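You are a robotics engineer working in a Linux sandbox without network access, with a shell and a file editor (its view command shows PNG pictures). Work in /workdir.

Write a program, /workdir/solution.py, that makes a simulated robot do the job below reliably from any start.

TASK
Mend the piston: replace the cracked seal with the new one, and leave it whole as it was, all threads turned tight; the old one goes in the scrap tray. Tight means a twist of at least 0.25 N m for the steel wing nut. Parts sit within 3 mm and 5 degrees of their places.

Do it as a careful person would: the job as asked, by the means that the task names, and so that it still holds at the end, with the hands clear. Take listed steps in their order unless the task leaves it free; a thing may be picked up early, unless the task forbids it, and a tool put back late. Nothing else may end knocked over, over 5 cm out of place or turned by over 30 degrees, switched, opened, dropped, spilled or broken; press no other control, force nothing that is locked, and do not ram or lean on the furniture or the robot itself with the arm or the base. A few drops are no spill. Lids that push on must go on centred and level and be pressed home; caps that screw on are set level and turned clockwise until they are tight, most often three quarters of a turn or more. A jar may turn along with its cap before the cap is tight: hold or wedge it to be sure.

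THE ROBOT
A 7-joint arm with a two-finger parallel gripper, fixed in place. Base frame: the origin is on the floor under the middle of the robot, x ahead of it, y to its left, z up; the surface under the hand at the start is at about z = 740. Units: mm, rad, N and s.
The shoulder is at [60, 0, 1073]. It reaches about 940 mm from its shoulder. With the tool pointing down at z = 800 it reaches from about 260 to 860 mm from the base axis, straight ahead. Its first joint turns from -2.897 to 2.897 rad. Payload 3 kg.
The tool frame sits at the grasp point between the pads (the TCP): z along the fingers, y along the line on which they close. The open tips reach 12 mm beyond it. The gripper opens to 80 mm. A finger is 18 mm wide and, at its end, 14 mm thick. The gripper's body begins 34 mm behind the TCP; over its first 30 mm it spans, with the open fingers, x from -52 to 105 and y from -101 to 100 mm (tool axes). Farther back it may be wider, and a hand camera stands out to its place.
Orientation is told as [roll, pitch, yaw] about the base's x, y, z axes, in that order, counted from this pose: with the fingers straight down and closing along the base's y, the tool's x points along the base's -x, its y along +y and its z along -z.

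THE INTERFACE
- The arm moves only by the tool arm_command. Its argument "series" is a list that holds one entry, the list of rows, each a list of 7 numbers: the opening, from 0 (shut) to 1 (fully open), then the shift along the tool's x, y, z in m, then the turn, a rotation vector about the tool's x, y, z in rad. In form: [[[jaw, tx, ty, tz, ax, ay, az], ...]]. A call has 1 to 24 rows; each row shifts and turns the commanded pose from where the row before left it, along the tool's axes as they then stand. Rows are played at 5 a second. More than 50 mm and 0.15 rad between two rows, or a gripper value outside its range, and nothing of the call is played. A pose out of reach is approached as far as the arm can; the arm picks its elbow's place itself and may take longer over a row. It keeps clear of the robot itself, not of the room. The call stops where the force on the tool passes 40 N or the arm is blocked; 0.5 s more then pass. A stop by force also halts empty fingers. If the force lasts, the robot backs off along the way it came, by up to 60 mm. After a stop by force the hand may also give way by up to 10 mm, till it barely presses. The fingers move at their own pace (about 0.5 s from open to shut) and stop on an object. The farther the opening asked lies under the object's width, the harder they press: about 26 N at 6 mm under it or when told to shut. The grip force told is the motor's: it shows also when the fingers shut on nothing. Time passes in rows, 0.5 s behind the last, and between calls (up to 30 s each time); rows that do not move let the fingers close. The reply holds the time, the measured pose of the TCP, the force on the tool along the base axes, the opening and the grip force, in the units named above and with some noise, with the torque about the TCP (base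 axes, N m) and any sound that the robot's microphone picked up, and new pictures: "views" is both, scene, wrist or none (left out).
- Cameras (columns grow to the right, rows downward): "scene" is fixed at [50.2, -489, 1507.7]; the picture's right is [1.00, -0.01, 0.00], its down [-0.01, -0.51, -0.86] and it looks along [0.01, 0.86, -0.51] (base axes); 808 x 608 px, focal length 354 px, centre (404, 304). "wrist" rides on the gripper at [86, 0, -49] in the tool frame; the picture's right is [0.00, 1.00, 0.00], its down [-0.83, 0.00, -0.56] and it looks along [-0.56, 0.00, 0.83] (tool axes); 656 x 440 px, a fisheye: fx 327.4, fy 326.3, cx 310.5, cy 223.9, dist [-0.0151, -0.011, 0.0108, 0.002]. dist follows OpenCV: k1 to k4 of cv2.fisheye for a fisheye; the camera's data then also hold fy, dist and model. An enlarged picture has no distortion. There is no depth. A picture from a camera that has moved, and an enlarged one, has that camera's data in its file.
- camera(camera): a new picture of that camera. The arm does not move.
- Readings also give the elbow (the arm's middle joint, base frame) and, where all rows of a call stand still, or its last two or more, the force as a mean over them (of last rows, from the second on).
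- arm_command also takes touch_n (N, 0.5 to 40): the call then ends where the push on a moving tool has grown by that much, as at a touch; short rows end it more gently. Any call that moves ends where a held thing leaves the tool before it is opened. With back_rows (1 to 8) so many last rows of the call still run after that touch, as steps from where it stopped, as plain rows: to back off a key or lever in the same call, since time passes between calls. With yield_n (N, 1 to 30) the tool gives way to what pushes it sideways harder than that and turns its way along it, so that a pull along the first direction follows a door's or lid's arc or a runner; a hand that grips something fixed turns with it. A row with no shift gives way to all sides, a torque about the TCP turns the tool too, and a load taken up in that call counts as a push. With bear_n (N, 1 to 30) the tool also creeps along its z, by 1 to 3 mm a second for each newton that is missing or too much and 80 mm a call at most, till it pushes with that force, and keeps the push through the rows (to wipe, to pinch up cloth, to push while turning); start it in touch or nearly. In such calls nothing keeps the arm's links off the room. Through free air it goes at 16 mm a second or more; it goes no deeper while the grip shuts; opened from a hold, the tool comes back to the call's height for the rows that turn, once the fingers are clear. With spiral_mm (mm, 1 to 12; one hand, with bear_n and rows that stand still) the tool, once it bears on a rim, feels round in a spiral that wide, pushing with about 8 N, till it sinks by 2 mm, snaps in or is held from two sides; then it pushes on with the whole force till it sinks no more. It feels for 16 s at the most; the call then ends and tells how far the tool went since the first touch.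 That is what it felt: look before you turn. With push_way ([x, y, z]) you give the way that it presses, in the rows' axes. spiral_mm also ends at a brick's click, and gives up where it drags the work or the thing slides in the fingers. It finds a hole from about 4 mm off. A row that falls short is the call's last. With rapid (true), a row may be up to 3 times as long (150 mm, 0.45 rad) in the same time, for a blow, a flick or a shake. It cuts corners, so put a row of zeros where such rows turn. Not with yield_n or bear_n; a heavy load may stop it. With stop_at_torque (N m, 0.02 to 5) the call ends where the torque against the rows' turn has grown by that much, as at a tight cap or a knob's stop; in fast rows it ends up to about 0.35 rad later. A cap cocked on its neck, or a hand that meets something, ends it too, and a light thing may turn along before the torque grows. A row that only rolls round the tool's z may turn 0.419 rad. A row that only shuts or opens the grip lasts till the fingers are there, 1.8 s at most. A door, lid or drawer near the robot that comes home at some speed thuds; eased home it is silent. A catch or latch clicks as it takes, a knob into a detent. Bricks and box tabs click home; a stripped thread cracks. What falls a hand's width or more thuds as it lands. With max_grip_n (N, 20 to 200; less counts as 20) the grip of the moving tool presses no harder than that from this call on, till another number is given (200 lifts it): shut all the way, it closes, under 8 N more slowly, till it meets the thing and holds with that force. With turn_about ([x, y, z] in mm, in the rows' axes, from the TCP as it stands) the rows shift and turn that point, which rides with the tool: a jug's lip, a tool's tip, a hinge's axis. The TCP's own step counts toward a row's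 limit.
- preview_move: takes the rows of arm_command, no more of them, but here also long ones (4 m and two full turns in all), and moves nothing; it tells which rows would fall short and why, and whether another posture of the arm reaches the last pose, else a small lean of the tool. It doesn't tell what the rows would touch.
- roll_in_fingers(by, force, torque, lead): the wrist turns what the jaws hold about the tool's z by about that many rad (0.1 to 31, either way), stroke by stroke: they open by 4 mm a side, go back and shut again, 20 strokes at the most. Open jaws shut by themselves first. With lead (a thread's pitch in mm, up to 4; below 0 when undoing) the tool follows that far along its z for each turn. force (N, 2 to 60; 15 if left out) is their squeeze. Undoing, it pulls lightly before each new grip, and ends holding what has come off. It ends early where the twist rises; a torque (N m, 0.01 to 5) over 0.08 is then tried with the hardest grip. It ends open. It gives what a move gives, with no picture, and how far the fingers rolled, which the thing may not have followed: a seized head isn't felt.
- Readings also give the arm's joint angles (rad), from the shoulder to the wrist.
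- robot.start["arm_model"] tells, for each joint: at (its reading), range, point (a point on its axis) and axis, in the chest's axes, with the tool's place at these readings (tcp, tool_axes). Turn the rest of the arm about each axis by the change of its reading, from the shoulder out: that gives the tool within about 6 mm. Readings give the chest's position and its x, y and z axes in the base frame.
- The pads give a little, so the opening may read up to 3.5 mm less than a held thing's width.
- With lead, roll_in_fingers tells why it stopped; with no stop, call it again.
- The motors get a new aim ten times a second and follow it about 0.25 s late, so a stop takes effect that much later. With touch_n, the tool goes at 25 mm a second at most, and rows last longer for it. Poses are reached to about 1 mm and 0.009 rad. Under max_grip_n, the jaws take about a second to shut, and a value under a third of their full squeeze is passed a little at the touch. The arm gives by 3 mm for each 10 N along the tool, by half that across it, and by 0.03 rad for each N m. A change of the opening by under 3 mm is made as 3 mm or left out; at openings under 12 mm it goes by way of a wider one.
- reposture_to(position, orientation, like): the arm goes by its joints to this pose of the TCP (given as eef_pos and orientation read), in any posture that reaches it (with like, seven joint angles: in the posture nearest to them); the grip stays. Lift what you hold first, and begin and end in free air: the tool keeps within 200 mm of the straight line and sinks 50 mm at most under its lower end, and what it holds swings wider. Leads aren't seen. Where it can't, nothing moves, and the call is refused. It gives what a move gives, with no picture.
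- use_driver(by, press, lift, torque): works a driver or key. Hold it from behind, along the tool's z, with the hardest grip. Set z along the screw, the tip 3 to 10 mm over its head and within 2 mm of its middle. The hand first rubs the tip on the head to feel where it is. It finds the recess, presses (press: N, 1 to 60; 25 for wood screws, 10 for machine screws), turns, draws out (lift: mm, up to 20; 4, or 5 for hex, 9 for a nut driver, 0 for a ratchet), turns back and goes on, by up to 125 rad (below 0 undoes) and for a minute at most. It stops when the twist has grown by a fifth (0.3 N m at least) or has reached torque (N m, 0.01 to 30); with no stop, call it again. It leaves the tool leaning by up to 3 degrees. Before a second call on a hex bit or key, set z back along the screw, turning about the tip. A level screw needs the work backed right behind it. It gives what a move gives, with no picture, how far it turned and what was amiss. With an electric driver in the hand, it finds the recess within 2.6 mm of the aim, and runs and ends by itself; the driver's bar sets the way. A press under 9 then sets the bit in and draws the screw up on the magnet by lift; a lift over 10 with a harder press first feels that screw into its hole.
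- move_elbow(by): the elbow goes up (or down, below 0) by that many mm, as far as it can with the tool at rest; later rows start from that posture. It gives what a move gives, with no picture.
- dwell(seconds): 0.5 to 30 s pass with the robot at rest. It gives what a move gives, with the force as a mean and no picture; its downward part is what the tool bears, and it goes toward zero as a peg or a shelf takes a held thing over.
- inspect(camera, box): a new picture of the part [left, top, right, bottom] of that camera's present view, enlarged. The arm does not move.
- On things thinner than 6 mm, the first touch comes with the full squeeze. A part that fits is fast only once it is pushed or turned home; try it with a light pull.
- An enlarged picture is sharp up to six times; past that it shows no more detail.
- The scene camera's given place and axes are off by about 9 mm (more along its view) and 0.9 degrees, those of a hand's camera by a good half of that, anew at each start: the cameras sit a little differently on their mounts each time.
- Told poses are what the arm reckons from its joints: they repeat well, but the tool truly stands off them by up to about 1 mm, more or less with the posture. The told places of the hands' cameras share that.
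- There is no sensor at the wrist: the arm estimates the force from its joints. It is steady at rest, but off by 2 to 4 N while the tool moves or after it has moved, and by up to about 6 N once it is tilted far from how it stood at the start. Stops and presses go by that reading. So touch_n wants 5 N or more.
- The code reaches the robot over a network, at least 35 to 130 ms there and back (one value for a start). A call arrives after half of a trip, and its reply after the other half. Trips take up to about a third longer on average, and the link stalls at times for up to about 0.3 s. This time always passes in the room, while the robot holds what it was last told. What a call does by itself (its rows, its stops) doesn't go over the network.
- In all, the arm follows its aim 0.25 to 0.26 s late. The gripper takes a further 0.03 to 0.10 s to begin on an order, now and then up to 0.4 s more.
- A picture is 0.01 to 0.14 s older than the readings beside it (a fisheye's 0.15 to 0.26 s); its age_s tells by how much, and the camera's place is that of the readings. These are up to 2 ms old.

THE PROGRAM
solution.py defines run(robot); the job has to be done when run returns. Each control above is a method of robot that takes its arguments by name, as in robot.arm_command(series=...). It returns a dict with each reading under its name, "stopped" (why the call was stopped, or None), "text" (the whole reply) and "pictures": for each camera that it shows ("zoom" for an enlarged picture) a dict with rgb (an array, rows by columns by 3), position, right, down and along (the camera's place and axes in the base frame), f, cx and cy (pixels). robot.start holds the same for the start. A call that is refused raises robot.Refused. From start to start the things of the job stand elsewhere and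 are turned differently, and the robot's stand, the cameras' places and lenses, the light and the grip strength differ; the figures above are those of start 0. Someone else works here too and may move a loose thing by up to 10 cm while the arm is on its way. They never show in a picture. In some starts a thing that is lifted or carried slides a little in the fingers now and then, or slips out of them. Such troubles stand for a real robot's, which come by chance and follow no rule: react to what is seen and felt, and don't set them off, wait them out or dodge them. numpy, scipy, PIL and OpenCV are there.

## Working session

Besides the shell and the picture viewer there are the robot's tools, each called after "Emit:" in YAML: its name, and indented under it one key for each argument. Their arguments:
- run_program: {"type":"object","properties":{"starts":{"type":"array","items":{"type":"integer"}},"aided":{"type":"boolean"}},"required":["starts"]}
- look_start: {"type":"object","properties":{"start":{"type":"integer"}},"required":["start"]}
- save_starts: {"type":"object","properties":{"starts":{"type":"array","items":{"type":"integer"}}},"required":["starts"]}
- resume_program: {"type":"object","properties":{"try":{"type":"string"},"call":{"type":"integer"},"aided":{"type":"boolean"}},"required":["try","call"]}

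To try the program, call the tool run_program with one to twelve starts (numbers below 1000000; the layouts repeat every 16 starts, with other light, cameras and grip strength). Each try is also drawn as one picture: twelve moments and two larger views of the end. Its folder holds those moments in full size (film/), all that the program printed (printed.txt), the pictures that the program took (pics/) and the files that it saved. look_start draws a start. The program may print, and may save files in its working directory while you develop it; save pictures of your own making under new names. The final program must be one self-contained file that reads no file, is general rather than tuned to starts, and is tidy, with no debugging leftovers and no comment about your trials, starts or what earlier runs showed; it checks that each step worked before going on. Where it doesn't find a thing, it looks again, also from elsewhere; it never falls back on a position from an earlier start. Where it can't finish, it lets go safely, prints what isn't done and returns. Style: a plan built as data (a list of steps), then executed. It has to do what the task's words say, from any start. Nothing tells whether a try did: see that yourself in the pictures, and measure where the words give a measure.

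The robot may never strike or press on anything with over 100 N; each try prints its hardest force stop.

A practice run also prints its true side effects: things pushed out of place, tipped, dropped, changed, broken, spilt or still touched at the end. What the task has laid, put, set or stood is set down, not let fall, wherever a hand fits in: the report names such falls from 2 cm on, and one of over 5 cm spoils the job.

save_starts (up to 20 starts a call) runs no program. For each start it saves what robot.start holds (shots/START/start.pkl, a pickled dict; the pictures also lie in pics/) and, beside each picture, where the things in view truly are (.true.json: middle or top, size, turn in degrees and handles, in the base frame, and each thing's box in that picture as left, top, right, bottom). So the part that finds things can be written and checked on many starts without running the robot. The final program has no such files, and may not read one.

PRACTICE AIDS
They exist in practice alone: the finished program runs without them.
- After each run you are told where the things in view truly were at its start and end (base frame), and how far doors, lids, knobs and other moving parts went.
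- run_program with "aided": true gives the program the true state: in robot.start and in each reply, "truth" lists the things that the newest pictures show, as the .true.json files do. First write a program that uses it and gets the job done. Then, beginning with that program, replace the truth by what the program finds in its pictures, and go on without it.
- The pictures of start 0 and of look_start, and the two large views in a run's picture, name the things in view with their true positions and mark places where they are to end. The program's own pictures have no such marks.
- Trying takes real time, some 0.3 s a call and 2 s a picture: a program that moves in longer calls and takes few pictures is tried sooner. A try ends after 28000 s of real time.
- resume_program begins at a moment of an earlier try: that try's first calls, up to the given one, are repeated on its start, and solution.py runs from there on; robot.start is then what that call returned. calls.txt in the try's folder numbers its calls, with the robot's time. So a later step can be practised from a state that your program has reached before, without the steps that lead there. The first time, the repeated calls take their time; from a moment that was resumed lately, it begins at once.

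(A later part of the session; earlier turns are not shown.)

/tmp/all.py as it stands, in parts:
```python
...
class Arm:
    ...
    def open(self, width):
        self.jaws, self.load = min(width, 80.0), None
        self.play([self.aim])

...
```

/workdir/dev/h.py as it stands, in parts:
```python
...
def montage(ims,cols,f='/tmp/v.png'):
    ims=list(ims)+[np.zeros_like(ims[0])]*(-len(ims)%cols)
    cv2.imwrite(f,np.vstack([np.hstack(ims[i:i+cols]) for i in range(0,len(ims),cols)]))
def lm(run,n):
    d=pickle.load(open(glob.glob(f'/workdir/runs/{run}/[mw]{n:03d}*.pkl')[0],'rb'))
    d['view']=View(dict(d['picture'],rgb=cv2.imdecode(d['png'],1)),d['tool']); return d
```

```bash
cd /workdir && cat src/f_scene.py
```

```text
# ------------------------------------------------- finding things and room

class Scene:
    """What stands where, how to look at it and where the hand fits in."""

    def __init__(self, arm):
        self.arm, self.eye, self.bench = arm, Eye(arm), Bench()
        self.piston = None
        self.stack = [OLD_SEAL, FOLLOWER, NUT]      # the parts on the rod
        self.poses = {}                             # where things were last seen
        self.in_hand = None                         # the load's pose in the tool frame

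    # Getting about

    def rise(self):
        missing = self.bench.height + 180 - self.arm.aim[2, 3]
        if missing > 1:
            self.arm.move(raised(self.arm.aim, missing), pace=25)

    def fly(self, goal):
        """Go to the pose: up, across and down, unless it is next to the present one."""
        if apart(self.arm.aim[:3, 3], goal[:3, 3]) > 8 or norm(turn_of(inv(self.arm.aim) @ goal)) > 0.15:
            self.rise()
            above = raised(goal, max(self.bench.height + 180 - goal[2, 3], 0))
            self.arm.move(above, pace=30 if self.arm.load else 45)
        if norm(self.arm.aim - goal) > 0.01:
            self.arm.move(goal, pace=25)

    def obstacles(self, near, apart_from):
        """Points on all that stands near a place, and plumb below them."""
        bodies = [(thing.shape, pose) for thing, pose in self.poses.items()
                  if thing not in (apart_from, self.arm.load, *self.stack)]
        bodies += [(piston_with(*self.stack), self.piston), (CLAMP, self.piston)]
        points = np.vstack([carry(pose, shape.creases[0][::3]) for shape, pose in bodies])
        points = np.vstack([points - depth * UP for depth in range(0, 130, 16)] + [self.bench.fence()])
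        return points[(points[:, 2] > self.bench.height) & (apart(points, near) < 260)]

    def roomiest(self, tools, opening, apart_from=None):
        """The best of these tool poses to come down to, and the hand's clearance there."""
        tools = [tool for tool in tools if in_reach(tool) and in_reach(raised(tool, 100))]
        if not tools:
            return None, 0.0
        body = hand(opening, [CAMERA_BLOCK])
        points = self.obstacles(tools[0][:3, 3], apart_from)
        rooms = [body.distance(carry(inv(tool), points)).min(initial=30) for tool in tools]

        def merit(k):
            yaw, lean = yaw_and_lean(tools[k])
            return 6 * np.sqrt(rooms[k]) - 25 * norm(lean) - 2 * abs(yaw - bearing(tools[k][:3, 3]))

        best = max(range(len(tools)), key=merit)
        return tools[best], rooms[best]

    def free_spot(self):
        """A place on the bare bench, in easy reach and well clear of everything."""
        cells, room = self.bench.cells, self.bench.room()
        for thing, pose in self.poses.items():
            if thing not in (self.arm.load, *self.stack):
                room = np.minimum(room, apart(cells, pose[:3, 3]) - thing.shape.ball[1])
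        gap, radius = apart(cells, self.piston[:3, 3]), apart(cells, SHOULDER)
        merit = (np.minimum(room, 130) - 0.1 * gap - 0.6 * np.maximum(240 - gap, 0)
                 - np.maximum(abs(radius - 550) - 110, 0))
        best = np.unravel_index(merit.argmax(), merit.shape)
        if room[best] < 45:
            raise Trouble("there is no free place on the bench")
        return self.bench.places(cells[best])

    # Looking

    def vantage(self, place, back, height, yaw=0.0, lean=0.0):
        """A tool pose that far back from a place and over the bench, with the yaw from the arm's bearing."""
        angle = bearing(place)
        radius = max(apart(place, SHOULDER) - back, 350)
        return tool_pose([*(SHOULDER + radius * heading(angle))[:2], self.bench.height + height],
                         angle + yaw, -lean * heading(angle + np.pi / 2))

    def lookouts(self):
        """Poses from which the whole bench is seen."""
        middle = bearing((self.arm.tool if self.piston is None else self.piston)[:3, 3])
        return [self.vantage(SHOULDER + radius * heading(np.clip(middle + side, -1.4, 1.4)), 0, 350, lean=lean)
                for side, radius, lean in ((0.4, 430, 0.3), (-0.4, 430, 0.3), (-0.2, 600, 0.1),
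                                           (0.2, 600, 0.1), (0.9, 400, 0.2), (-0.9, 400, 0.2))]

    def look_round(self, lookout=None):
        if lookout is not None:
            self.fly(lookout)
        view = self.eye.wide()
        screens = [(hand(self.arm.opening, [LOAD_BLOCK] if self.arm.load else []), view.tool)]
        if self.piston is not None:
            screens.append((piston_bounds(*self.stack), self.piston))
        self.bench.take_in(view, self.eye.camera(view), screens)

    def screens(self, apart_from=None):
        """What may hide a thing in a close-up."""
        screens = [(piston_with(*(part for part in self.stack if part is not apart_from)), self.piston)]
        if self.arm.load:
            screens.append((self.arm.load.shape, self.arm.tool @ self.in_hand))
        return screens

    def find_piston(self):
        """Try each green patch on the bench for the clamp with the piston on it."""
        for lookout in [None, *self.lookouts()]:
            self.look_round(lookout)
            for spot in sorted(self.bench.spots("green", CLAMP_AREA), key=lambda spot: apart(spot, SHOULDER)):
                self.fly(self.vantage(spot, 190, 290))
                self.eye.align_on_fingers()
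                self.look_round()
                spot = min(self.bench.spots("green", CLAMP_AREA), key=lambda seen: apart(seen, spot), default=spot)
                guesses = NUT.standing(spot + PLATE_OVER_BENCH * UP)
                pose, share, _ = self.eye.measure(piston_with(*self.stack), guesses, (30, 15, 3), SHIFT_AND_YAW)
                if share > 0.4:
                    return self.gauge_piston(pose)
        raise Trouble("the piston is nowhere to be seen")

    def gauge_piston(self, pose):
        """Measure the piston from several sides, which also tells the camera's true place."""
        shape, poses, views = piston_with(*self.stack), [], []
        for back, height, yaw, lean in ((20, 200, 0, 0), (0, 190, -1.5, 0), (0, 190, 1.5, 0), (50, 165, 0, 0.5)):
            self.bench.height = pose[2, 3] - PLATE_OVER_BENCH
            self.arm.move(self.vantage(pose[:3, 3], back, height, yaw, lean))
            guesses = [pose] if poses else NUT.standing(pose[:3, 3])
            pose, share, view = self.eye.measure(shape, guesses, (9, 9, 1.5), SHIFT_AND_YAW)
            if share < 0.5:
                raise Trouble("the piston is not clear in the picture")
            poses.append(pose)
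            views.append(view)
        pose = frame(np.mean([seen[:3, 3] for seen in poses[:3]], 0), pose[:3, :3])
        self.piston = self.eye.align_on(shape, pose, views)
        self.bench.height = self.piston[2, 3] - PLATE_OVER_BENCH
        self.poses.update({part: self.seat(part) for part in self.stack})

    def seat(self, part):
        return raised(self.piston, part.seat)

    def check_rod(self):
        """Measure the rod's place anew from the arm's present posture."""
        pose, share, _ = self.eye.measure(piston_with(*self.stack), [self.piston], (1, 0, 1),
                                          (1, 1, 0.3, 0, 0, 0), self.screens()[1:])
        if share < 0.45:
            raise Trouble("the piston is not as it should be")
        self.piston = pose

    def see_on_rod(self, part, guesses, span):
        """The part's pose, if the camera shows it on the rod within span of the guesses' height."""
        guesses = [frame([*self.piston[:2, 3], guess[2, 3]], guess[:3, :3]) for guess in guesses]
        pose, share, view = self.eye.measure(part.shape, guesses, (0, span, 1), (0.3, 0.3, 2, 0, 0, 0.2),
                                             self.screens(apart_from=part))
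        return pose if share > 0.5 and self.has_colour(part, pose, view) else None

    def has_colour(self, thing, pose, view):
        """Tells the two seals apart."""
        if thing.shape is not CUP:
            return True
        wall = carry(inv(self.eye.camera(view)) @ pose, CUP.creases[0] * [0.85, 0.85, 0.5] + 5 * UP)
        pixels = view.pixels(wall)
        column, row = pixels[view.shows(pixels)].astype(int).T
        orange = coloured(tone(view.picture["rgb"], 5)[row, column] - self.bench.grey, "orange").mean()
        return (orange > 0.4) == (thing.colour == "orange")

    def recognise(self, thing, guesses, span):
        """The thing's pose, if a close-up shows it on the bench within span of the guesses."""
        step = max(1.5, span / 10)
        pose, share, view = self.eye.measure(thing.shape, guesses, (span, 3, step), SHIFT_AND_YAW, self.screens())
        if share > 0.55 and self.has_colour(thing, pose, view):
            self.poses[thing] = pose
            return pose
        return None

    def leads(self, thing):
        """Places to look for a thing: where it was, then patches of its colour, seen from more and more sides."""
        last = self.poses.get(thing, self.piston)[:3, 3]
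        if thing in self.poses:
            yield last
        others = [pose[:3, 3] for other, pose in self.poses.items() if other not in (thing, TRAY)]
        for lookout in [None, *self.lookouts()]:
            self.look_round(lookout)
            spots = [spot for spot in self.bench.spots(thing.colour, thing.area) if apart(spot, SHOULDER) < 900]
            yield from sorted(spots, key=lambda spot: (any(apart(spot, other) < 30 for other in others),
                                                       apart(spot, last)))[:3]

    def locate(self, thing):
        """Find a loose thing and measure its pose."""
        for place in self.leads(thing):
            vantages = [self.vantage(place, back, 180) for back in range(0, 240, 30)]
            vantage, _ = self.roomiest(vantages, 80, thing)
            if vantage is not None:
                self.fly(vantage)
                pose = self.recognise(thing, thing.standing(self.bench.places(place[:2])), 22)
                if pose is not None:
                    return pose
        raise Trouble(f"the {thing.name} is nowhere to be seen")

    def check_grip(self):
        """Measure how the load sits in the fingers."""
        part, tool = self.arm.load, self.arm.tool
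        pitched = [frame(axes=turn([0, pitch, 0])) @ self.in_hand for pitch in np.arange(-0.6, 0.61, 0.1)]
        for guesses, search in (([self.in_hand], (3, 3, 1)), (pitched, (10, 14, 2))):
            pose, share, view = self.eye.measure(part.shape, [tool @ guess for guess in guesses], search,
                                                 (2, 2, 2, 0.03, 0.03, 0.1))
            if share > 0.6:
                break
        if share < 0.45:
            raise Trouble(f"the {part.name} is not clear in the fingers")
        self.in_hand = inv(view.tool) @ pose
```

```bash
cd /workdir && cat src/g_job.py src/h_plan.py
```

```text
# ----------------------------------------------------------------- the job

LEANS = (0, -0.12, -0.24, -0.36, -0.48, 0.15, 0.3)  # about the line on which the fingers close
SWING_OPENING = 66.0                                # lets the fingers pass the nut's wings
BRISK, GENTLE = 0.4, 0.131                          # turn per row
TIGHT = 0.5                                         # N m


def yaws_at(place, wings=None):
    """The hand's yaws to choose from: along the wings, or else any."""
    return wings + np.pi * np.arange(-2, 3) if wings is not None else bearing(place) + np.arange(-7, 14) * np.pi / 12


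class Job(Scene):
    """The steps of the repair.  Each can be begun again after trouble."""

    def grasp(self, part, pose, grip, width):
        """Come down round a part and shut the fingers on it."""
        self.arm.line_up(raised(grip, 32), within=1.0)
        if self.arm.feel_to(grip, push=8):
            raise Trouble(f"the fingers met something on their way to the {part.name}")
        self.arm.shut()
        if not max(width - 5, 0.6) < self.arm.opening < width + 3:
            raise Trouble(f"the fingers did not get hold of the {part.name}")
        self.arm.load, self.in_hand = part, inv(self.arm.tool) @ pose

    def choose_grip(self, part, pose):
        """The tool pose, the opening to come with and the width to expect; a hemmed-in seal goes by its wall."""
        place = pose[:3, 3] + part.grip * UP
        yaws = yaws_at(place, yaw_of(pose) if part is NUT else None)
        holds = [(part.width, (0,), spare) for spare in (22, 10)]
        if part.shape is CUP:
            holds.append((WALL_THICKNESS, (-WALL_RADIUS, WALL_RADIUS), 14))
        for width, offsets, spare in holds:
            grips = [tool_pose(place + offset * heading(yaw + np.pi / 2), yaw, lean * heading(yaw + np.pi / 2))
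                     for yaw, lean, offset in product(yaws, LEANS, offsets)]
            grip, room = self.roomiest(grips, width + spare, apart_from=part)
            if room > 7:
                return grip, width + spare, width
        raise Trouble(f"the hand does not fit in at the {part.name}")

    def pick_up(self, part):
        """Take a loose part from the bench."""
        pose = self.locate(part)
        grip, opening, width = self.choose_grip(part, pose)
        self.arm.open(opening)
        self.fly(raised(grip, 42))
        seen = self.recognise(part, [pose], 5)
        if seen is None:
            raise Trouble(f"the {part.name} is no longer where it was")
        self.grasp(part, seen, shifted(grip, seen[:3, 3] - pose[:3, 3]), width)
        self.rise()
        if width != part.width:
            self.set_aside(part)
            self.pick_up(part)

    def take_off(self, part):
        """Take the topmost part off the rod."""
        if part is NUT:
            self.unscrew()
        else:
            seat = self.seat(part)
            grip = tool_pose(seat[:3, 3] + part.grip * UP, bearing(seat[:3, 3]))
            self.arm.open(part.width + 22)
            self.fly(raised(grip, 60))
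            self.check_rod()
            self.grasp(part, self.seat(part), shifted(grip, self.seat(part)[:3, 3] - seat[:3, 3]), part.width)
        self.stack.remove(part)
        foot = (self.arm.aim @ self.in_hand)[2, 3]
        if self.arm.feel_to(raised(self.arm.aim, self.piston[2, 3] + ROD_TOP + 6 - foot), push=15):
            self.stack.append(part)
            self.arm.open(part.width + 22)
            raise Trouble(f"the {part.name} does not come off the rod")
        self.rise()

    def hold(self, part):
        if self.arm.load is not part:
            (self.take_off if part in self.stack else self.pick_up)(part)

    def placing(self, place, yaw):
        """The tool pose, with this yaw, that has the load upright with its foot at a place."""
        tool = frame(place) @ inv(self.in_hand)
        return spun(tool, place, yaw - yaw_and_lean(tool)[0])

    def foot_height(self):
        return (self.arm.tool @ self.in_hand)[2, 3]

    def set_down(self, place):
        """Stand the load on the bench or in the tray, and let go."""
        part = self.arm.load
        opening = self.arm.opening + 10
        goal, room = self.roomiest([self.placing(place, yaw) for yaw in yaws_at(place)], opening)
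        if room < 2:
            raise Trouble(f"the hand does not fit in where the {part.name} is to go")
        self.fly(raised(goal, 40))
        self.check_grip()
        goal = self.placing(place, yaw_and_lean(goal)[0])
        self.arm.move(raised(goal, 10), pace=10)
        self.arm.feel_to(raised(goal, -6), pace=3)
        if abs(self.foot_height() - place[2]) > 4:
            raise Trouble(f"the {part.name} did not come down where it should")
        self.poses[part] = self.arm.tool @ self.in_hand
        self.arm.open(opening)
        self.arm.move(raised(self.arm.aim, 45), pace=12)

    def set_aside(self, part):
        self.hold(part)
        spot = self.free_spot()
        for _ in range(3):
            self.fly(self.vantage(spot, 0, 200))
            self.look_round()
            if self.bench.room().flat[apart(self.bench.cells, spot).argmin()] > 60:
                break
            spot = self.free_spot()
        self.check_grip()
        self.set_down(spot)
        if self.recognise(part, part.standing(spot), 6) is None:
            raise Trouble(f"the {part.name} does not stand where it was put")

    def in_tray(self, part):
        """Whether a look from above shows the part in the tray."""
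        tray = self.locate(TRAY)
        pose = self.recognise(part, part.standing(tray[:3, 3] + TRAY_FLOOR * UP), 36)
        return pose is not None and (abs((inv(tray) @ pose)[:2, 3]) < 45).all()

    def scrap(self, part):
        self.hold(part)
        self.check_grip()
        self.set_down(self.locate(TRAY)[:3, 3] + TRAY_FLOOR * UP)
        if not self.in_tray(part):
            raise Trouble(f"the {part.name} is not in the tray")

    def fit(self, part):
        """Put a part over the rod and down to its seat; the nut goes as far as its thread."""
        if part in self.stack and self.arm.load is None:
            self.confirm_seat(part)
            return
        self.hold(part)
        self.check_grip()
        rest = part.seat + (THREAD_LENGTH if part is NUT else 0)
        top = self.piston[:3, 3] + ROD_TOP * UP
        yaws = yaws_at(top, yaw_of(self.piston) + WING_LEAD if part is NUT else None)
        goal, _ = self.roomiest([self.placing(top + 40 * UP, yaw) for yaw in yaws], self.arm.opening)
        if goal is None:
            raise Trouble("the rod is out of reach")
        yaw = yaw_and_lean(goal)[0]
        self.fly(goal)
        self.check_rod()
        for _ in range(4):
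            self.arm.line_up(self.placing(self.piston[:3, 3] + (ROD_TOP + 6) * UP, yaw), within=0.3)
            self.check_grip()
            if apart((self.arm.tool @ self.in_hand)[:3, 3], self.piston[:3, 3]) < 0.45:
                break
        self.arm.feel_to(self.placing(self.piston[:3, 3] + (rest - 4) * UP, yaw), pace=3)
        if self.foot_height() > self.piston[2, 3] + rest + 2.5:
            raise Trouble(f"the {part.name} did not go down the rod")
        self.poses[part] = self.arm.tool @ self.in_hand
        self.stack.append(part)
        self.arm.open(SWING_OPENING if part is NUT else part.width + 22)
        self.confirm_seat(part)

    def confirm_seat(self, part):
        if part is NUT:
            return self.read_nut()
        self.arm.move(raised(self.arm.aim, 40), pace=12)
        pose = self.see_on_rod(part, [self.seat(part)], 4)
        if pose is None or abs(pose[2, 3] - self.seat(part)[2, 3]) > 2:
            raise Trouble(f"the {part.name} is not on its seat")

    # The wing nut

    def read_nut(self):
        """Measure the wings' heading; returns how far the nut stands over its seat."""
        last = self.poses[NUT]
        for guesses, span in (([last], 1), (NUT.standing(self.seat(NUT)[:3, 3] + 5 * UP), 9)):
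            pose = self.see_on_rod(NUT, guesses, span)
            if pose is not None:
                self.poses[NUT] = pose
                return pose[2, 3] - self.seat(NUT)[2, 3]
        raise Trouble("the wing nut is not seen on the rod")

    def stroke(self, sense, twist, **guards):
        """Grip the nut's hub and turn by half a turn at most: sense 1 undoes it, -1 does it up."""
        nut = self.poses[NUT]
        place = np.r_[self.piston[:2, 3], nut[2, 3] + NUT.grip]
        first = bearing(place) + MID_YAW - sense * (YAW_SWING - 0.05)
        used = sense * (yaw_of(nut) - first) % np.pi
        grip = tool_pose(place, first + sense * used)
        if norm(self.arm.aim[:3, 3] - place) < 5 and norm(yaw_and_lean(self.arm.aim)[1]) < 0.05:
            level = tool_pose(place, yaw_and_lean(self.arm.aim)[0])
            self.arm.play([level, *way(level, grip, 40, BRISK)])
            self.arm.shut()
        else:
            self.fly(raised(grip, 42))
            self.grasp(NUT, nut, grip, NUT.width)
        self.arm.load = None
        angle = sense * min(np.pi, 2 * (YAW_SWING - 0.05) - used)
        stopped = self.arm.move(spun(grip, place, angle), twist=twist, **guards)
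        self.in_hand = inv(grip) @ nut
        self.poses[NUT] = raised(self.arm.aim @ self.in_hand, THREAD_PITCH * angle / (2 * np.pi))
        return stopped

    def over_nut(self):
        """Open the fingers with the nut in view; returns how far it stands over its seat."""
        self.arm.open(SWING_OPENING)
        if apart(self.arm.aim[:3, 3], self.piston[:3, 3]) > 5:
            self.fly(self.vantage(self.piston[:3, 3], 0, 180))
        return self.read_nut()

    def unscrew(self):
        """Undo the nut till a light pull lifts it; it is then in the fingers."""
        for _ in range(24):
            height = self.over_nut()
            self.stroke(1, BRISK if height > 0.5 else GENTLE)
            if height > THREAD_LENGTH - 1.8:
                start = self.arm.aim
                if not self.arm.feel_to(raised(start, 5), pace=1.5, push=8):
                    self.arm.load = NUT
                    self.arm.check_load()
                    return
                self.arm.move(start)
        raise Trouble("the wing nut does not come loose")

    def tighten(self):
        """Run the nut down to its seat, then turn on in small steps till the twist is there."""
        for _ in range(24):
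            height = self.over_nut()
            idle = self.arm.twist() if height < 2 else 0
            if self.stroke(-1, BRISK if height > 2 else GENTLE, stop_at_torque=0.4) and height < 2:
                for _ in range(12):
                    goal = spun(self.arm.aim, self.piston[:3, 3], -0.04)
                    if not in_reach(goal):
                        break
                    self.arm.move(goal)
                    if self.arm.twist() - idle > TIGHT:
                        self.arm.open(SWING_OPENING)
                        return
        raise Trouble("the wing nut does not get tight")

    # Before and after

    def survey(self):
        for lookout in self.lookouts()[:2]:
            self.look_round(lookout)

    def inspect_piston(self):
        self.fly(self.vantage(self.piston[:3, 3], 0, 180))
        if abs(self.read_nut()) > 1.5:
            raise Trouble("the wing nut is not down on the follower")

    def stand_clear(self):
        self.fly(self.vantage(self.piston[:3, 3], 250, 330))

    def recover(self, trouble):
        """Free the hand and lift it clear, ready for another go."""
        if isinstance(trouble, Slip):
            self.poses[trouble.part] = frame(self.bench.places(self.arm.tool[:2, 3]))
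        if self.arm.load is None and self.arm.jaws == 0:
            self.arm.open(self.arm.opening + 25)
        self.rise()

    def let_go(self):
        if self.arm.load:
            self.set_down(self.free_spot())
        self.rise()


@dataclass(frozen=True)
class Step:
    what: str
    action: callable
    things: tuple = ()


PLAN = [
    Step("find the piston", Job.find_piston),
    Step("look over the bench", Job.survey),
    Step("find the new seal", Job.locate, (NEW_SEAL,)),
    Step("find the scrap tray", Job.locate, (TRAY,)),
    Step("undo the wing nut and set it aside", Job.set_aside, (NUT,)),
    Step("take off the follower and set it aside", Job.set_aside, (FOLLOWER,)),
    Step("put the cracked seal in the scrap tray", Job.scrap, (OLD_SEAL,)),
    Step("put the new seal on the rod", Job.fit, (NEW_SEAL,)),
    Step("put the follower back", Job.fit, (FOLLOWER,)),
    Step("put the wing nut back", Job.fit, (NUT,)),
    Step("turn the wing nut tight", Job.tighten),
    Step("check the piston", Job.inspect_piston),
    Step("stand clear", Job.stand_clear),
]


def attempt(job, action, things=(), goes=6):
    """Do a step, beginning it again after trouble; returns the last trouble if it never went through."""
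    trouble = None
    for _ in range(goes):
        try:
            if trouble:
                job.recover(trouble)
            action(job, *things)
            return None
        except (Trouble, job.arm.robot.Refused) as error:
            trouble = error
            print(f"Trouble: {trouble}.")
    return trouble


def run(robot):
    job = Job(Arm(robot))
    for number, step in enumerate(PLAN):
        trouble = attempt(job, step.action, step.things)
        if trouble:
            attempt(job, Job.recover, (trouble,), goes=2)
            attempt(job, Job.let_go, goes=3)
            print("Not done:", "; ".join(left.what for left in PLAN[number:]) + ".")
            return
    print("The piston has its new seal, and the cracked one is in the scrap tray.")
```

```bash
cd /workdir && cat dev/hook.py dev/build.sh dev/lg.sh dev/mm.py dev/h.py dev/t9.py; ls dev runs
```

```text
# ======== dev hook
import pickle, time, builtins, traceback
np.set_printoptions(suppress=True, linewidth=220, precision=2)
_L = open('log.txt', 'a'); _S = dict(n=0, job=None, truth={})
def log(*a):
    j = _S['job']; builtins.print('%6.1f' % (j.arm.reading['t'] if j else 0), *a, file=_L, flush=True)
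def print(*a):
    builtins.print(*a); log('PRINT', *a)
def _ps(p):
    return 'None' if p is None else f"{p[:3,3]} yaw {np.degrees(yaw_of(p)):.1f} tilt {np.degrees(tilt_of(p)):.1f}"
def _overlay(view, camera, shape, pose, screens=()):
    ic = inv(camera); pts, t = visible_edges(shape, ic @ pose, view, [(b, ic @ p) for b, p in screens])
    im = view.picture['rgb'][..., ::-1].copy()
    if len(pts):
        px, n = view.project(carry(ic @ pose, pts), t @ (ic @ pose)[:3, :3].T); sc = view.focal[0] / (ic @ pose)[2, 3]
        off, r = view.nearest_edges(px, n, max(.4 * sc, 1.5))
        for q, o, rr in zip(px, off, r): cv2.circle(im, tuple((q * 16).astype(int)), 22, (0, 255, 0) if rr > .2 and abs(o) < max(.3 * sc, 1) else (255, 0, 255), -1, cv2.LINE_AA, 4)
    return im
def _shname(shape):
    for n, s in (('cup', CUP), ('nut', NUT.shape), ('follower', FOLLOWER.shape), ('tray', TRAY.shape)):
        if s is shape: return n
    return 'piston%d' % len(shape.outlines)
_match = match
def match(shape, view, camera, guesses, shifts, step, spread, screens=()):
    t = time.process_time(); pose, share = _match(shape, view, camera, guesses, shifts, step, spread, screens); t = time.process_time() - t
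    _S['n'] += 1; n = '%03d_%s' % (_S['n'], _shname(shape))
    log('  match', n, _ps(pose), 'share %.2f' % share, 'moved', pose[:3, 3] - guesses[0][:3, 3], 'cpu %.1f' % t)
    im = _overlay(view, camera, shape, pose, screens); cv2.putText(im, n + ' %.2f' % share, (5, 25), 0, .8, (255, 255, 0), 2)
    cv2.imwrite('m' + n + '.jpg', im)
    j = _S['job']
    pickle.dump(dict(picture={k: v for k, v in view.picture.items() if k != 'rgb'}, png=cv2.imencode('.png', view.picture['rgb'])[1], tool=view.tool, camera=camera, guesses=guesses, pose=pose, opening=j.arm.opening, piston=j.piston, stack=[p.name for p in j.stack], truth=_S['truth']), open('m' + n + '.pkl', 'wb'))
    return pose, share
_take = Bench.take_in
def take_in(self, view, camera, screens):
    _take(self, view, camera, screens); _S['n'] += 1
    im = np.clip(np.exp(self.tint) * 128, 0, 255).astype(np.uint8)[..., ::-1].copy(); im[~self.seen] //= 6
    im[self.bare] = im[self.bare] * .6 + np.array([100, 0, 0])
    cv2.drawContours(im, cv2.findContours(self.top, cv2.RETR_LIST, cv2.CHAIN_APPROX_NONE)[0], -1, (0, 255, 255), 1)
    im = np.vstack([im[::-1, ::-1], np.zeros((440 - im.shape[0], im.shape[1], 3), np.uint8)])
    cv2.imwrite('w%03d.jpg' % _S['n'], np.hstack([view.picture['rgb'][..., ::-1], im])); log('  wide', _S['n'], view.tool[:3, 3])
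    pickle.dump(dict(picture={k: v for k, v in view.picture.items() if k != 'rgb'}, png=cv2.imencode('.png', view.picture['rgb'])[1], tool=view.tool, camera=camera, opening=_S['job'].arm.opening), open('w%03d.pkl' % _S['n'], 'wb'))
Bench.take_in = take_in
def _wrap(cls, name, show=None):
    f = getattr(cls, name)
    def g(self, *a, **k):
        if show is None: log(name, *[getattr(x, 'name', '') for x in a])
        r = f(self, *a, **k)
        if show: log('  ' + name, show(self, a, r))
        return r
    setattr(cls, name, g)
for _n in ('pick_up', 'take_off', 'set_down', 'grasp', 'unscrew', 'confirm_seat', 'recover', 'in_tray'): _wrap(Job, _n)
_mt = lambda e: np.r_[e.mount[:3, 3], 1000 * turn_of(e.mount @ inv(e._m0))]
_wrap(Eye, 'align_on_fingers', lambda s, a, r: _mt(s)); _wrap(Eye, 'align_on', lambda s, a, r: f'{_mt(s)} {_ps(r)}')
_wrap(Scene, 'roomiest', lambda s, a, r: 'none' if r[0] is None else f'{r[0][:3,3]} {np.hstack(yaw_and_lean(r[0]))} room {r[1]:.1f}')
_wrap(Scene, 'free_spot', lambda s, a, r: r); _wrap(Bench, 'spots', lambda s, a, r: f'{a[0]} {[p[:2].round().tolist() for p in r]}')
_wrap(Scene, 'check_grip', lambda s, a, r: f'{s.in_hand[:3,3]} axis {s.in_hand[:3,2]*1000}'); _wrap(Scene, 'has_colour', lambda s, a, r: r)
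_wrap(Arm, 'twist', lambda s, a, r: '%.2f' % r)
_adjust = adjust
def adjust(sightings, *a):
    x, found = _adjust(sightings, *a)
    if len(sightings) > 1:
        log('  adjust', x, found)
        pickle.dump([dict(picture=v.picture, tool=v.tool) for _, v, _ in sightings], open('cal%d.pkl' % len(sightings), 'wb'))
    return x, found
class _Robot:
    def __init__(s, r): s._r = r; s.start = r.start; s.Refused = r.Refused; s.calls = 0
    def __getattr__(s, n):
        f = getattr(s._r, n)
        def g(**k):
            r = f(**k); s.calls += 1
            t = r.get('truth')
            if t:
                t = t['things'] if isinstance(t, dict) else t
                for x in t:
                    if 'centre' in x:
                        v = (x['centre'], x['yaw'], x['tilt'])
                        if _S['truth'].get(x['name']) != v: log('      TRUE', x['name'], *v)
                        _S['truth'][x['name']] = v
            if n == 'arm_command':
                extra = [l for l in r['text'].split('\n') if l.split(':')[0] not in ('t', 'eef_pos', 'orientation', 'wrist_force', 'ft_torque', 'opening', 'grasp_force', 'joint angles', 'elbow', 'chest position', 'chest axes', 'mean force', "joints allow a turn about the tool's z of")]
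                log('      #%d' % s.calls, len(k['series'][0]), {a: b for a, b in k.items() if a != 'series'} or '', r['eef_pos'], r['orientation'], 'F', r['wrist_force'], 'Tz', r['ft_torque'][2], 'o', r['opening'], [e[:110] for e in extra] or '')
            return r
        return g
_init = Scene.__init__
def _i(self, arm):
    _init(self, arm); _S['job'] = self; self.eye._m0 = self.eye.mount
Scene.__init__ = _i
_attempt = attempt
def attempt(job, action, things=(), goes=6):
    log('=== STEP', action.__name__, *[getattr(t, 'name', '') for t in things]); return _attempt(job, action, things, goes)
_run = run
def run(robot):
    try: _run(_Robot(robot))
    except Exception: log(traceback.format_exc()); raise
    log('END')
#!/bin/bash
cd /workdir; cat src/*.py > /tmp/clean.py
if [ "$1" = final ]; then cp /tmp/clean.py solution.py; else cat /tmp/clean.py dev/hook.py $1 > solution.py; fi
python3 -c "exec(open('/workdir/solution.py').read().replace(\"open('log.txt', 'a')\",'None'))" && wc -l /tmp/clean.py
#!/bin/bash
# usage: lg.sh run  -> log without plain moves
grep -v "^ *[0-9.]* *#[0-9]* [0-9]*  \[.*o [0-9.]* *$" /workdir/runs/$1/log.txt | cut -c1-${2:-200}
import sys,glob,cv2,numpy as np
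run=sys.argv[1]; ims=[]
for n in sys.argv[2:]:
    f=glob.glob(f'/workdir/runs/{run}/[mw]{int(n):03d}*.jpg')[0]; im=cv2.imread(f)
    ims.append(cv2.resize(im,(600,600),interpolation=cv2.INTER_AREA) if '/m' in f else im)
cols=3 if ims[0].shape[0]==600 else 1
ims+=[np.zeros_like(ims[0])]*(-len(ims)%cols)
cv2.imwrite('/tmp/v.png',np.vstack([np.hstack(ims[i:i+cols]) for i in range(0,len(ims),cols)]))
import sys, pickle, time, glob, json
sys.path.insert(0,'/workdir/dev')
src=''.join(open(f).read() for f in sorted(glob.glob('/workdir/src/*.py')))
exec(compile(src,'/tmp/all.py','exec')); open('/tmp/all.py','w').write(src)
np.set_printoptions(suppress=True,linewidth=200,precision=2)
TILT=np.arctan2(0.562,0.827)
NOM=frame([86,0,-49.3],np.array([[0,-np.cos(TILT),-np.sin(TILT)],[1,0,0],[0,-np.sin(TILT),np.cos(TILT)]]))
def ld(f):
    p=pickle.load(open(f,'rb')); R=Rotation.from_matrix(np.column_stack([p['right'],p['down'],p['along']])).as_matrix()
    return View(p,frame(p['eef'],R@NOM[:3,:3].T))
def overlay(view,camera,shape,pose,screens=(),size=None):
    ic=np.linalg.inv(camera); pts,t=visible_edges(shape,ic@pose,view,[(b,ic@p) for b,p in screens])
    im=view.picture['rgb'][...,::-1].copy()
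    if len(pts):
        px,n=view.project(carry(ic@pose,pts),t@(ic@pose)[:3,:3].T); sc=view.focal[0]/(ic@pose)[2,3]
        off,r=view.nearest_edges(px,n,max(.4*sc,1.5))
        for q,o,rr in zip(px,off,r): cv2.circle(im,tuple((q*16).astype(int)),24,(0,255,0) if rr>.2 and abs(o)<max(.3*sc,1) else (255,0,255),-1,cv2.LINE_AA,4)
    return im if size is None else cv2.resize(im,(size,size),interpolation=cv2.INTER_AREA)
def montage(ims,cols,f='/tmp/v.png'):
    ims=list(ims)+[np.zeros_like(ims[0])]*(-len(ims)%cols)
    cv2.imwrite(f,np.vstack([np.hstack(ims[i:i+cols]) for i in range(0,len(ims),cols)]))
def lm(run,n):
    d=pickle.load(open(glob.glob(f'/workdir/runs/{run}/[mw]{n:03d}*.pkl')[0],'rb'))
    d['view']=View(dict(d['picture'],rgb=cv2.imdecode(d['png'],1)),d['tool']); return d
exec(open('/workdir/dev/h.py').read())
data=[]
for run,n in (('011_start11',51),('011_start11',65),('011_start11',43),('011_start11',42),('011_start2',37),('011_start2',66),('011_start2',75)):
    d=lm(run,n); data.append([d['view'],d['pose'],d['opening'],d['camera']])
data[0][1]=frame([677.4,-99.2,870.8])
make=lambda p:Shape([[(5.75,0),(p[0],0),(p[1],p[2]),(p[3],19),(p[4],19),(p[5],4),(5.75,4)]]); names='base kink kz rim rimin floor'.split()
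p=np.array([25.95,27.2,4,28.4,26.85,22.85])
for it in range(4):
    for d in data: d[1],q=match(make(p),d[0],d[3],[d[1]],grid((1,.5),(1,.5),(1,.5)),.5,[1,1,1,.02,.02,0],[(hand(d[2]),d[0].tool)])
    def score(p):
        s=[]
        for v,g,op,cam in data:
            ic=np.linalg.inv(cam); pts,t=visible_edges(make(p),ic@g,v,[(hand(op),ic@v.tool)])
            px,n=v.project(carry(ic@g,pts),t@(ic@g)[:3,:3].T); sc=v.focal[0]/(ic@g)[2,3]
            off,r=v.nearest_edges(px,n,.6*sc); s.append(np.mean(r*np.exp(-(off/sc/.2)**2)))
        return np.mean(s)
    for k in range(len(p)):
        ds=np.arange(-.6,.61,.1) if it<2 else np.arange(-.15,.16,.05)
        p[k]+=ds[np.argmax([score(p+d*np.eye(len(p))[k]) for d in ds])]
    print(dict(zip(names,p.round(2).tolist())),score(p),[(inv(d[0].tool)@d[1])[:3,3] for d in data])
montage([overlay(d[0],d[3],make(p),d[1],[(hand(d[2]),d[0].tool)]) for d in data[:6]],3)
dev:
base.py
build.sh
cal1.pkl
calib0.py
calib1.py
calib2.py
calib3.py
e1.py
e2.py
e3.py
e4.py
e5.py
e6.py
e7.py
e8.py
h.py
hook.py
lg.sh
m1.py
mm.py
mounts.pkl
t1.py
t2.py
t3.py
t4.py
t5.py
t6.py
t7.py
t8.py
t9.py

runs:
002_start2
003_start2
004_start2
005_start2
006_start2
007_start2
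008_start2
009_start2
010_start1
010_start11
010_start14
010_start9
011_start11
011_start2
```

```bash
cd /workdir && ls runs/011_start2 | head -300 | tr '\n' ' ' | cut -c1-3000; echo; dev/lg.sh 011_start2 170 | grep -v TRUE | sed -n 1,140p
```

```text
cal2.pkl cal6.pkl calls.txt film film.png log.txt m003_piston4.jpg m003_piston4.pkl m004_piston4.jpg m004_piston4.pkl m005_piston4.jpg m005_piston4.pkl m006_piston4.jpg m006_piston4.pkl m007_piston4.jpg m007_piston4.pkl m011_cup.jpg m011_cup.pkl m014_tray.jpg m014_tray.pkl m015_nut.jpg m015_nut.pkl m016_nut.jpg m016_nut.pkl m017_nut.jpg m017_nut.pkl m018_nut.jpg m018_nut.pkl m019_nut.jpg m019_nut.pkl m020_nut.jpg m020_nut.pkl m021_nut.jpg m021_nut.pkl m022_nut.jpg m022_nut.pkl m023_nut.jpg m023_nut.pkl m024_nut.jpg m024_nut.pkl m025_nut.jpg m025_nut.pkl m026_nut.jpg m026_nut.pkl m028_nut.jpg m028_nut.pkl m029_nut.jpg m029_nut.pkl m030_nut.jpg m030_nut.pkl m031_piston3.jpg m031_piston3.pkl m033_follower.jpg m033_follower.pkl m034_follower.jpg m034_follower.pkl m035_follower.jpg m035_follower.pkl m036_piston2.jpg m036_piston2.pkl m037_cup.jpg m037_cup.pkl m038_tray.jpg m038_tray.pkl m039_cup.jpg m039_cup.pkl m040_tray.jpg m040_tray.pkl m041_cup.jpg m041_cup.pkl m042_cup.jpg m042_cup.pkl m045_cup.jpg m045_cup.pkl m046_cup.jpg m046_cup.pkl m048_cup.jpg m048_cup.pkl m049_cup.jpg m049_cup.pkl m050_cup.jpg m050_cup.pkl m052_cup.jpg m052_cup.pkl m054_cup.jpg m054_cup.pkl m056_cup.jpg m056_cup.pkl m058_cup.jpg m058_cup.pkl m059_cup.jpg m059_cup.pkl m060_cup.jpg m060_cup.pkl m062_cup.jpg m062_cup.pkl m063_cup.jpg m063_cup.pkl m064_cup.jpg m064_cup.pkl m065_cup.jpg m065_cup.pkl m066_cup.jpg m066_cup.pkl m067_cup.jpg m067_cup.pkl m069_cup.jpg m069_cup.pkl m070_cup.jpg m070_cup.pkl m071_cup.jpg m071_cup.pkl m072_cup.jpg m072_cup.pkl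 m073_cup.jpg m073_cup.pkl m074_cup.jpg m074_cup.pkl m075_cup.jpg m075_cup.pkl m076_tray.jpg m076_tray.pkl m077_cup.jpg m077_cup.pkl m078_tray.jpg m078_tray.pkl m079_cup.jpg m079_cup.pkl pics printed.txt solution.py w001.jpg w001.pkl w002.jpg w002.pkl w008.jpg w008.pkl w009.jpg w009.pkl w010.jpg w010.pkl w012.jpg w012.pkl w013.jpg w013.pkl w027.jpg w027.pkl w032.jpg w032.pkl w043.jpg w043.pkl w044.jpg w044.pkl w047.jpg w047.pkl w051.jpg w051.pkl w053.jpg w053.pkl w055.jpg w055.pkl w057.jpg w057.pkl w061.jpg w061.pkl w068.jpg w068.pkl 

   0.0 === STEP find_piston
   0.0   wide 1 [ 417.8  265.2 1105.2]
   0.0   spots green [[677.0, 276.0]]
   3.7   adjust [ 0.44 -0.61 -0.13 -0.    0.   -0.01] [0.99 0.98]
   3.7   align_on_fingers [ 82.86  -3.87 -47.88   1.38  -2.48   7.88]
   3.7   wide 2 [ 503.5  198.3 1029.6]
   3.7   spots green [[591.0, 765.0], [680.0, 269.0]]
   3.7   match 003_piston4 [693.03 268.69 814.65] yaw 135.4 tilt 0.0 share 0.73 moved [12.88 -0.01 -1.35] cpu 1.4
   9.9   match 004_piston4 [692.84 268.56 815.93] yaw 135.7 tilt 0.0 share 0.68 moved [-0.19 -0.13  1.28] cpu 1.0
  15.2   match 005_piston4 [693.06 268.22 815.86] yaw 134.9 tilt 0.0 share 0.70 moved [ 0.22 -0.34 -0.07] cpu 0.4
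  22.0   match 006_piston4 [693.06 268.38 815.79] yaw 134.9 tilt 0.0 share 0.71 moved [-0.01  0.15 -0.06] cpu 0.4
  27.4   match 007_piston4 [693.21 268.41 815.92] yaw 136.5 tilt 0.0 share 0.80 moved [0.15 0.03 0.12] cpu 0.3
  27.4   adjust [-0.2  -0.29  0.12 -0.    0.   -0.01  0.06 -0.09  0.19  0.    0.   -0.04] [0.65 0.69 0.7  0.78 0.94 0.87]
  27.4   align_on [ 83.21  -2.52 -47.82   4.52  -4.69  18.85] [693.05 268.3  816.05] yaw 134.2 tilt 0.0
  27.4 === STEP survey
  32.5   wide 8 [ 359.7  308.8 1090.1]
  36.2   wide 9 [ 489.3    0.9 1089.2]
  36.2 === STEP locate new seal
  36.2   wide 10 [ 489.3    0.9 1089.2]
  36.2   spots orange [[648.0, 130.0]]
  36.2   roomiest [648.2  130.47 920.05] [ 0.22  0.   -0.    0.  ] room 30.0
  40.4   match 011_cup [650.27 133.21 740.36] yaw -5.3 tilt 0.0 share 0.86 moved [2.07 2.74 0.31] cpu 0.3
  40.4   has_colour True
  40.4 === STEP locate scrap tray
  40.4   wide 12 [647.4 131.2 919.7]
  40.4   spots red []
  45.0   wide 13 [ 359.4  308.7 1089.4]
  45.0   spots red [[528.0, 452.0]]
  45.0   roomiest [528.04 452.24 920.05] [ 0.77  0.   -0.    0.  ] room 30.0
  48.5   match 014_tray [526.31 452.82 736.34] yaw 134.8 tilt 0.0 share 0.84 moved [-1.73  0.58 -3.72] cpu 0.4
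  48.5   has_colour True
  48.5 === STEP set_aside wing nut
  48.5 take_off wing nut
  48.5 unscrew
  53.2   match 015_nut [692.96 268.56 850.16] yaw 135.2 tilt 0.0 share 0.78 moved [-0.09  0.26  0.11] cpu 0.2
  53.2   has_colour True
  57.0 grasp wing nut   
  59.0       #47 8 {'touch_n': 8} [693.7, 268.1, 864.2] [-0.002, -0.005, -0.782] F [-1.0, -0.5, 0.3] Tz 0.0 o 65.9 
  71.0   match 016_nut [693.08 268.36 850.58] yaw -45.0 tilt 0.0 share 0.87 moved [ 0.03  0.06 -0.33] cpu 0.2
  71.0   has_colour True
  80.0   match 017_nut [692.89 268.11 851.31] yaw 134.2 tilt 0.0 share 0.89 moved [-0.15 -0.19 -0.03] cpu 0.3
  80.0   has_colour True
  89.0   match 018_nut [692.98 268.35 852.27] yaw -45.7 tilt 0.0 share 0.90 moved [-0.06  0.05  0.22] cpu 0.2
  89.0   has_colour True
  97.9   match 019_nut [692.85 268.32 852.93] yaw 134.7 tilt 0.0 share 0.89 moved [-0.2   0.02 -0.09] cpu 0.2
  97.9   has_colour True
 106.9   match 020_nut [692.89 268.43 853.6 ] yaw -44.9 tilt 0.0 share 0.86 moved [-0.16  0.13 -0.07] cpu 0.3
 106.9   has_colour True
 116.3   match 021_nut [693.01 268.41 854.32] yaw 135.2 tilt 0.0 share 0.87 moved [-0.03  0.11 -0.04] cpu 0.3
 116.3   has_colour True
 125.3   match 022_nut [693.06 268.38 855.21] yaw -44.1 tilt 0.0 share 0.89 moved [0.01 0.08 0.14] cpu 0.3
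 125.3   has_colour True
 134.1   match 023_nut [692.85 268.27 855.89] yaw 136.2 tilt 0.0 share 0.93 moved [-0.2  -0.03 -0.07] cpu 0.3
 134.1   has_colour True
 142.9   match 024_nut [692.94 268.49 856.63] yaw -43.5 tilt 0.0 share 0.88 moved [-0.1   0.19 -0.02] cpu 0.2
 142.9   has_colour True
 151.4   match 025_nut [692.71 268.22 857.37] yaw 136.7 tilt 0.0 share 0.88 moved [-0.33 -0.08 -0.  ] cpu 0.2
 151.4   has_colour True
 157.7       #110 4 {'touch_n': 8} [692.6, 269.2, 872.2] [-0.002, 0.002, 2.386] F [-2.3, 2.1, -2.0] Tz 0.03 o 21.3 ['stopped in row 4: the force on the tool changed by as
 162.5   match 026_nut [692.92 268.38 858.03] yaw -43.3 tilt 0.0 share 0.90 moved [-0.12  0.08 -0.09] cpu 0.2
 162.5   has_colour True
 169.1       #118 4 {'touch_n': 8} [692.6, 268.6, 876.3] [-0.004, 0.003, 2.386] F [-1.0, 2.5, -3.1] Tz -0.03 o 21.3 
 170.6       #119 2 {'touch_n': 15} [693.3, 267.7, 884.8] [-0.005, 0.005, 2.384] F [1.3, 0.3, -1.3] Tz -0.15 o 21.3 
 172.7   free_spot [464.   196.   740.05]
 177.3   wide 27 [464.1 196.8 939.3]
 177.3   match 028_nut [463.19 196.45 925.22] yaw 25.8 tilt 0.4 share 0.86 moved [-0.82 -0.2  -0.08] cpu 0.2
 177.3   check_grip [ 0.97  0.15 14.08] axis [  -4.95   -0.51 -999.99]
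 177.3 set_down 
 177.3   roomiest [464.87 196.27 754.14] [ 0.45  0.   -0.    0.  ] room 30.0
 181.0   match 029_nut [464.38 196.36 779.33] yaw 25.8 tilt 0.1 share 0.86 moved [-0.27 -0.03 -0.18] cpu 0.2
 181.0   check_grip [ 0.99  0.23 14.07] axis [  -4.88   -2.64 -999.98]
 182.9       #129 6 {'touch_n': 6.0} [465.6, 196.9, 753.9] [-0.004, -0.004, 0.447] F [-0.9, 0.0, 1.7] Tz -0.09 o 21.3 ['stopped in row 5: the force on the tool changed by
 188.1   match 030_nut [464.37 197.07 740.25] yaw 25.8 tilt 0.0 share 0.73 moved [0.37 1.07 0.2 ] cpu 0.4
 188.1   has_colour True
 188.1 === STEP set_aside follower
 188.1 take_off follower
 195.2   match 031_piston3 [693.17 268.54 815.71] yaw 134.2 tilt 0.0 share 0.75 moved [ 0.13  0.24 -0.35] cpu 0.3
 195.2 grasp follower   
 197.8       #142 9 {'touch_n': 8} [693.7, 269.2, 848.2] [-0.003, -0.002, 0.4] F [-0.5, 0.9, 0.8] Tz 0.0 o 46.2 
 201.5       #144 13 {'touch_n': 15} [693.3, 269.4, 897.5] [-0.002, 0.0, 0.4] F [0.2, 1.7, -2.8] Tz -0.09 o 22.0 
 205.7   free_spot [708.   -32.   740.05]
 209.7   wide 32 [707.5 -31.3 938.8]
 209.7   match 033_follower [706.86 -31.18 907.63] yaw 108.1 tilt 0.2 share 0.89 moved [ 0.06  0.71 -2.68] cpu 0.3
 209.7   check_grip [ 0.77  0.15 31.17] axis [  -4.18    2.06 -999.99]
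 209.7 set_down 
 209.7   roomiest [708.63 -32.25 771.23] [-0.05  0.   -0.    0.  ] room 30.0
 213.5   match 034_follower [708.25 -31.56 778.54] yaw 108.1 tilt 0.2 share 0.88 moved [-0.21 -0.2  -0.19] cpu 0.3
 213.5   check_grip [ 0.79  0.15 31.16] axis [  -4.42    1.82 -999.99]
 215.4       #154 6 {'touch_n': 6.0} [709.2, -31.9, 771.0] [0.004, -0.007, -0.051] F [-1.2, 0.6, 0.1] Tz -0.11 o 22.0 ['stopped in row 6: the force on the tool changed by
 220.7   match 035_follower [708.64 -31.6  739.58] yaw -2.1 tilt 0.0 share 0.95 moved [ 0.64  0.4  -0.47] cpu 0.3
 220.7   has_colour True
 220.7 === STEP scrap cracked seal
 220.7 take_off cracked seal
 228.1   match 036_piston2 [692.8  268.87 815.93] yaw 134.2 tilt 0.0 share 0.58 moved [-0.37  0.33  0.23] cpu 0.3
 228.1 grasp cracked seal   
 230.7       #167 8 {'touch_n': 8} [693.4, 269.1, 835.0] [-0.002, 0.003, 0.397] F [-2.1, -0.4, 0.5] Tz -0.05 o 78.3 
 234.8       #169 14 {'touch_n': 15} [692.7, 269.4, 889.4] [-0.002, 0.005, 0.397] F [0.0, 0.6, -1.5] Tz -0.08 o 55.7 
 240.4   match 037_cup [692.43 269.36 901.39] yaw 135.1 tilt 0.5 share 0.78 moved [-0.07  0.39  0.16] cpu 0.3
 240.4   check_grip [ 0.17  0.11 18.71] axis [   2.35    7.16 -999.97]
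 240.4   roomiest [526.31 452.82 920.05] [ 0.77  0.   -0.    0.  ] room 30.0
 244.6   match 038_tray [526.8  452.93 736.69] yaw 134.4 tilt 0.0 share 0.78 moved [ 0.5   0.11 -3.37] cpu 0.4
 244.6   has_colour True
 244.6 set_down 
 244.6   roomiest [527.07 452.75 759.4 ] [ 0.25  0.01  0.   -0.  ] room 9.6
 249.4   match 039_cup [527.02 453.05 780.38] yaw 126.4 tilt 0.2 share 0.77 moved [-0.36 -0.52 -0.91] cpu 0.3
 249.4   check_grip [ 0.32  0.06 19.22] axis [   2.38    7.71 -999.97]
 251.1       #181 6 {'touch_n': 6.0} [528.0, 453.4, 763.3] [0.006, 0.0, 0.244] F [-1.7, 0.3, 0.2] Tz -0.22 o 55.5 ['stopped in row 5: the force on the tool changed by as 
 255.5 in_tray cracked seal
 255.5   roomiest [526.8  452.93 920.05] [ 0.77  0.   -0.    0.  ] room 30.0
 259.7   match 040_tray [521.91 450.35 740.78] yaw 134.4 tilt 0.0 share 0.76 moved [-4.9  -2.58  0.72] cpu 0.4
 259.7   has_colour True
 259.7   match 041_cup [530.09 454.1  740.57] yaw -3.3 tilt 0.0 share 0.34 moved [ 8.18  3.76 -4.2 ] cpu 0.3
 259.7 PRINT Trouble: the cracked seal is not in the tray.
 259.7 recover 
 259.7 pick_up cracked seal
 259.7   roomiest [527.65 453.5  920.05] [ 0.77  0.   -0.    0.  ] room 30.0
 262.9   match 042_cup [530.12 454.16 739.77] yaw -2.7 tilt 0.0 share 0.47 moved [ 2.47  0.67 -0.29] cpu 0.3
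 262.9   wide 43 [528.  453.9 920. ]
 262.9   spots dull []
 266.9   wide 44 [ 358.6  309.9 1090.5]
 266.9   spots dull [[462.0, 197.0], [658.0, 270.0]]
 266.9   roomiest [657.78 269.7  920.05] [ 0.42  0.   -0.    0.  ] room 30.0
 271.0   match 045_cup [680.78 269.35 739.72] yaw 9.0 tilt 0.0 share 0.15 moved [23.   -0.35 -0.33] cpu 0.3
 271.0   roomiest [462.46 197.33 920.05] [ 0.46  0.   -0.    0.  ] room 30.0
 274.4   match 046_cup [463.15 208.97 740.12] yaw -0.2 tilt 0.0 share 0.06 moved [ 0.7  11.64  0.07] cpu 0.3
 277.9   wide 47 [ 489.4    2.5 1090.6]
 277.9   spots dull [[471.0, 197.0], [652.0, 288.0], [722.0, 232.0]]
 277.9   roomiest [651.67 288.48 920.05] [ 0.45  0.   -0.    0.  ] room 30.0
 282.0   match 048_cup [665.86 285.09 743.94] yaw 2.6 tilt 0.0 share 0.13 moved [14.19 -3.39  3.88] cpu 0.3
 282.0   roomiest [721.77 231.83 920.05] [ 0.34  0.   -0.    0.  ] room 30.0
 285.7   match 049_cup [728.26 227.07 738.99] yaw 7.2 tilt 0.0 share 0.11 moved [ 6.49 -4.76 -1.07] cpu 0.3
 285.7   roomiest [470.77 196.51 920.05] [ 0.45  0.   -0.    0.  ] room 30.0
 290.0   match 050_cup [464.96 210.13 735.56] yaw -0.2 tilt 0.0 share 0.08 moved [-5.81 13.62 -4.49] cpu 0.4
 294.3   wide 51 [ 647.4  121.7 1090.9]
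 294.3   spots dull [[724.0, 233.0]]
 294.3   roomiest [723.81 232.88 920.05] [ 0.34  0.   -0.    0.  ] room 30.0
 298.1   match 052_cup [710.39 243.93 738.66] yaw -0.6 tilt 0.0 share 0.12 moved [-13.42  11.06  -1.39] cpu 0.3
 302.6   wide 53 [ 555.   340.6 1090.8]
 302.6   spots dull [[420.0, 932.0], [656.0, 300.0]]
 302.6   roomiest [656.23 300.1  920.05] [ 0.47  0.   -0.    0.  ] room 30.0
```

```bash
cd /workdir && cat > dev/t10.py <<'EOF'
exec(open('/workdir/dev/h.py').read())
ims=[]
for run,n in (('011_start11',51),('011_start11',65),('011_start2',37),('011_start2',41),('011_start2',11),('011_start2',36)):
    d=lm(run,n); im=d['view'].picture['rgb'][...,::-1]
    ims.append(cv2.resize(im,(600,600),interpolation=cv2.INTER_AREA))
montage(ims,3)
EOF
python3 dev/t10.py
```

```text
(no output)
```

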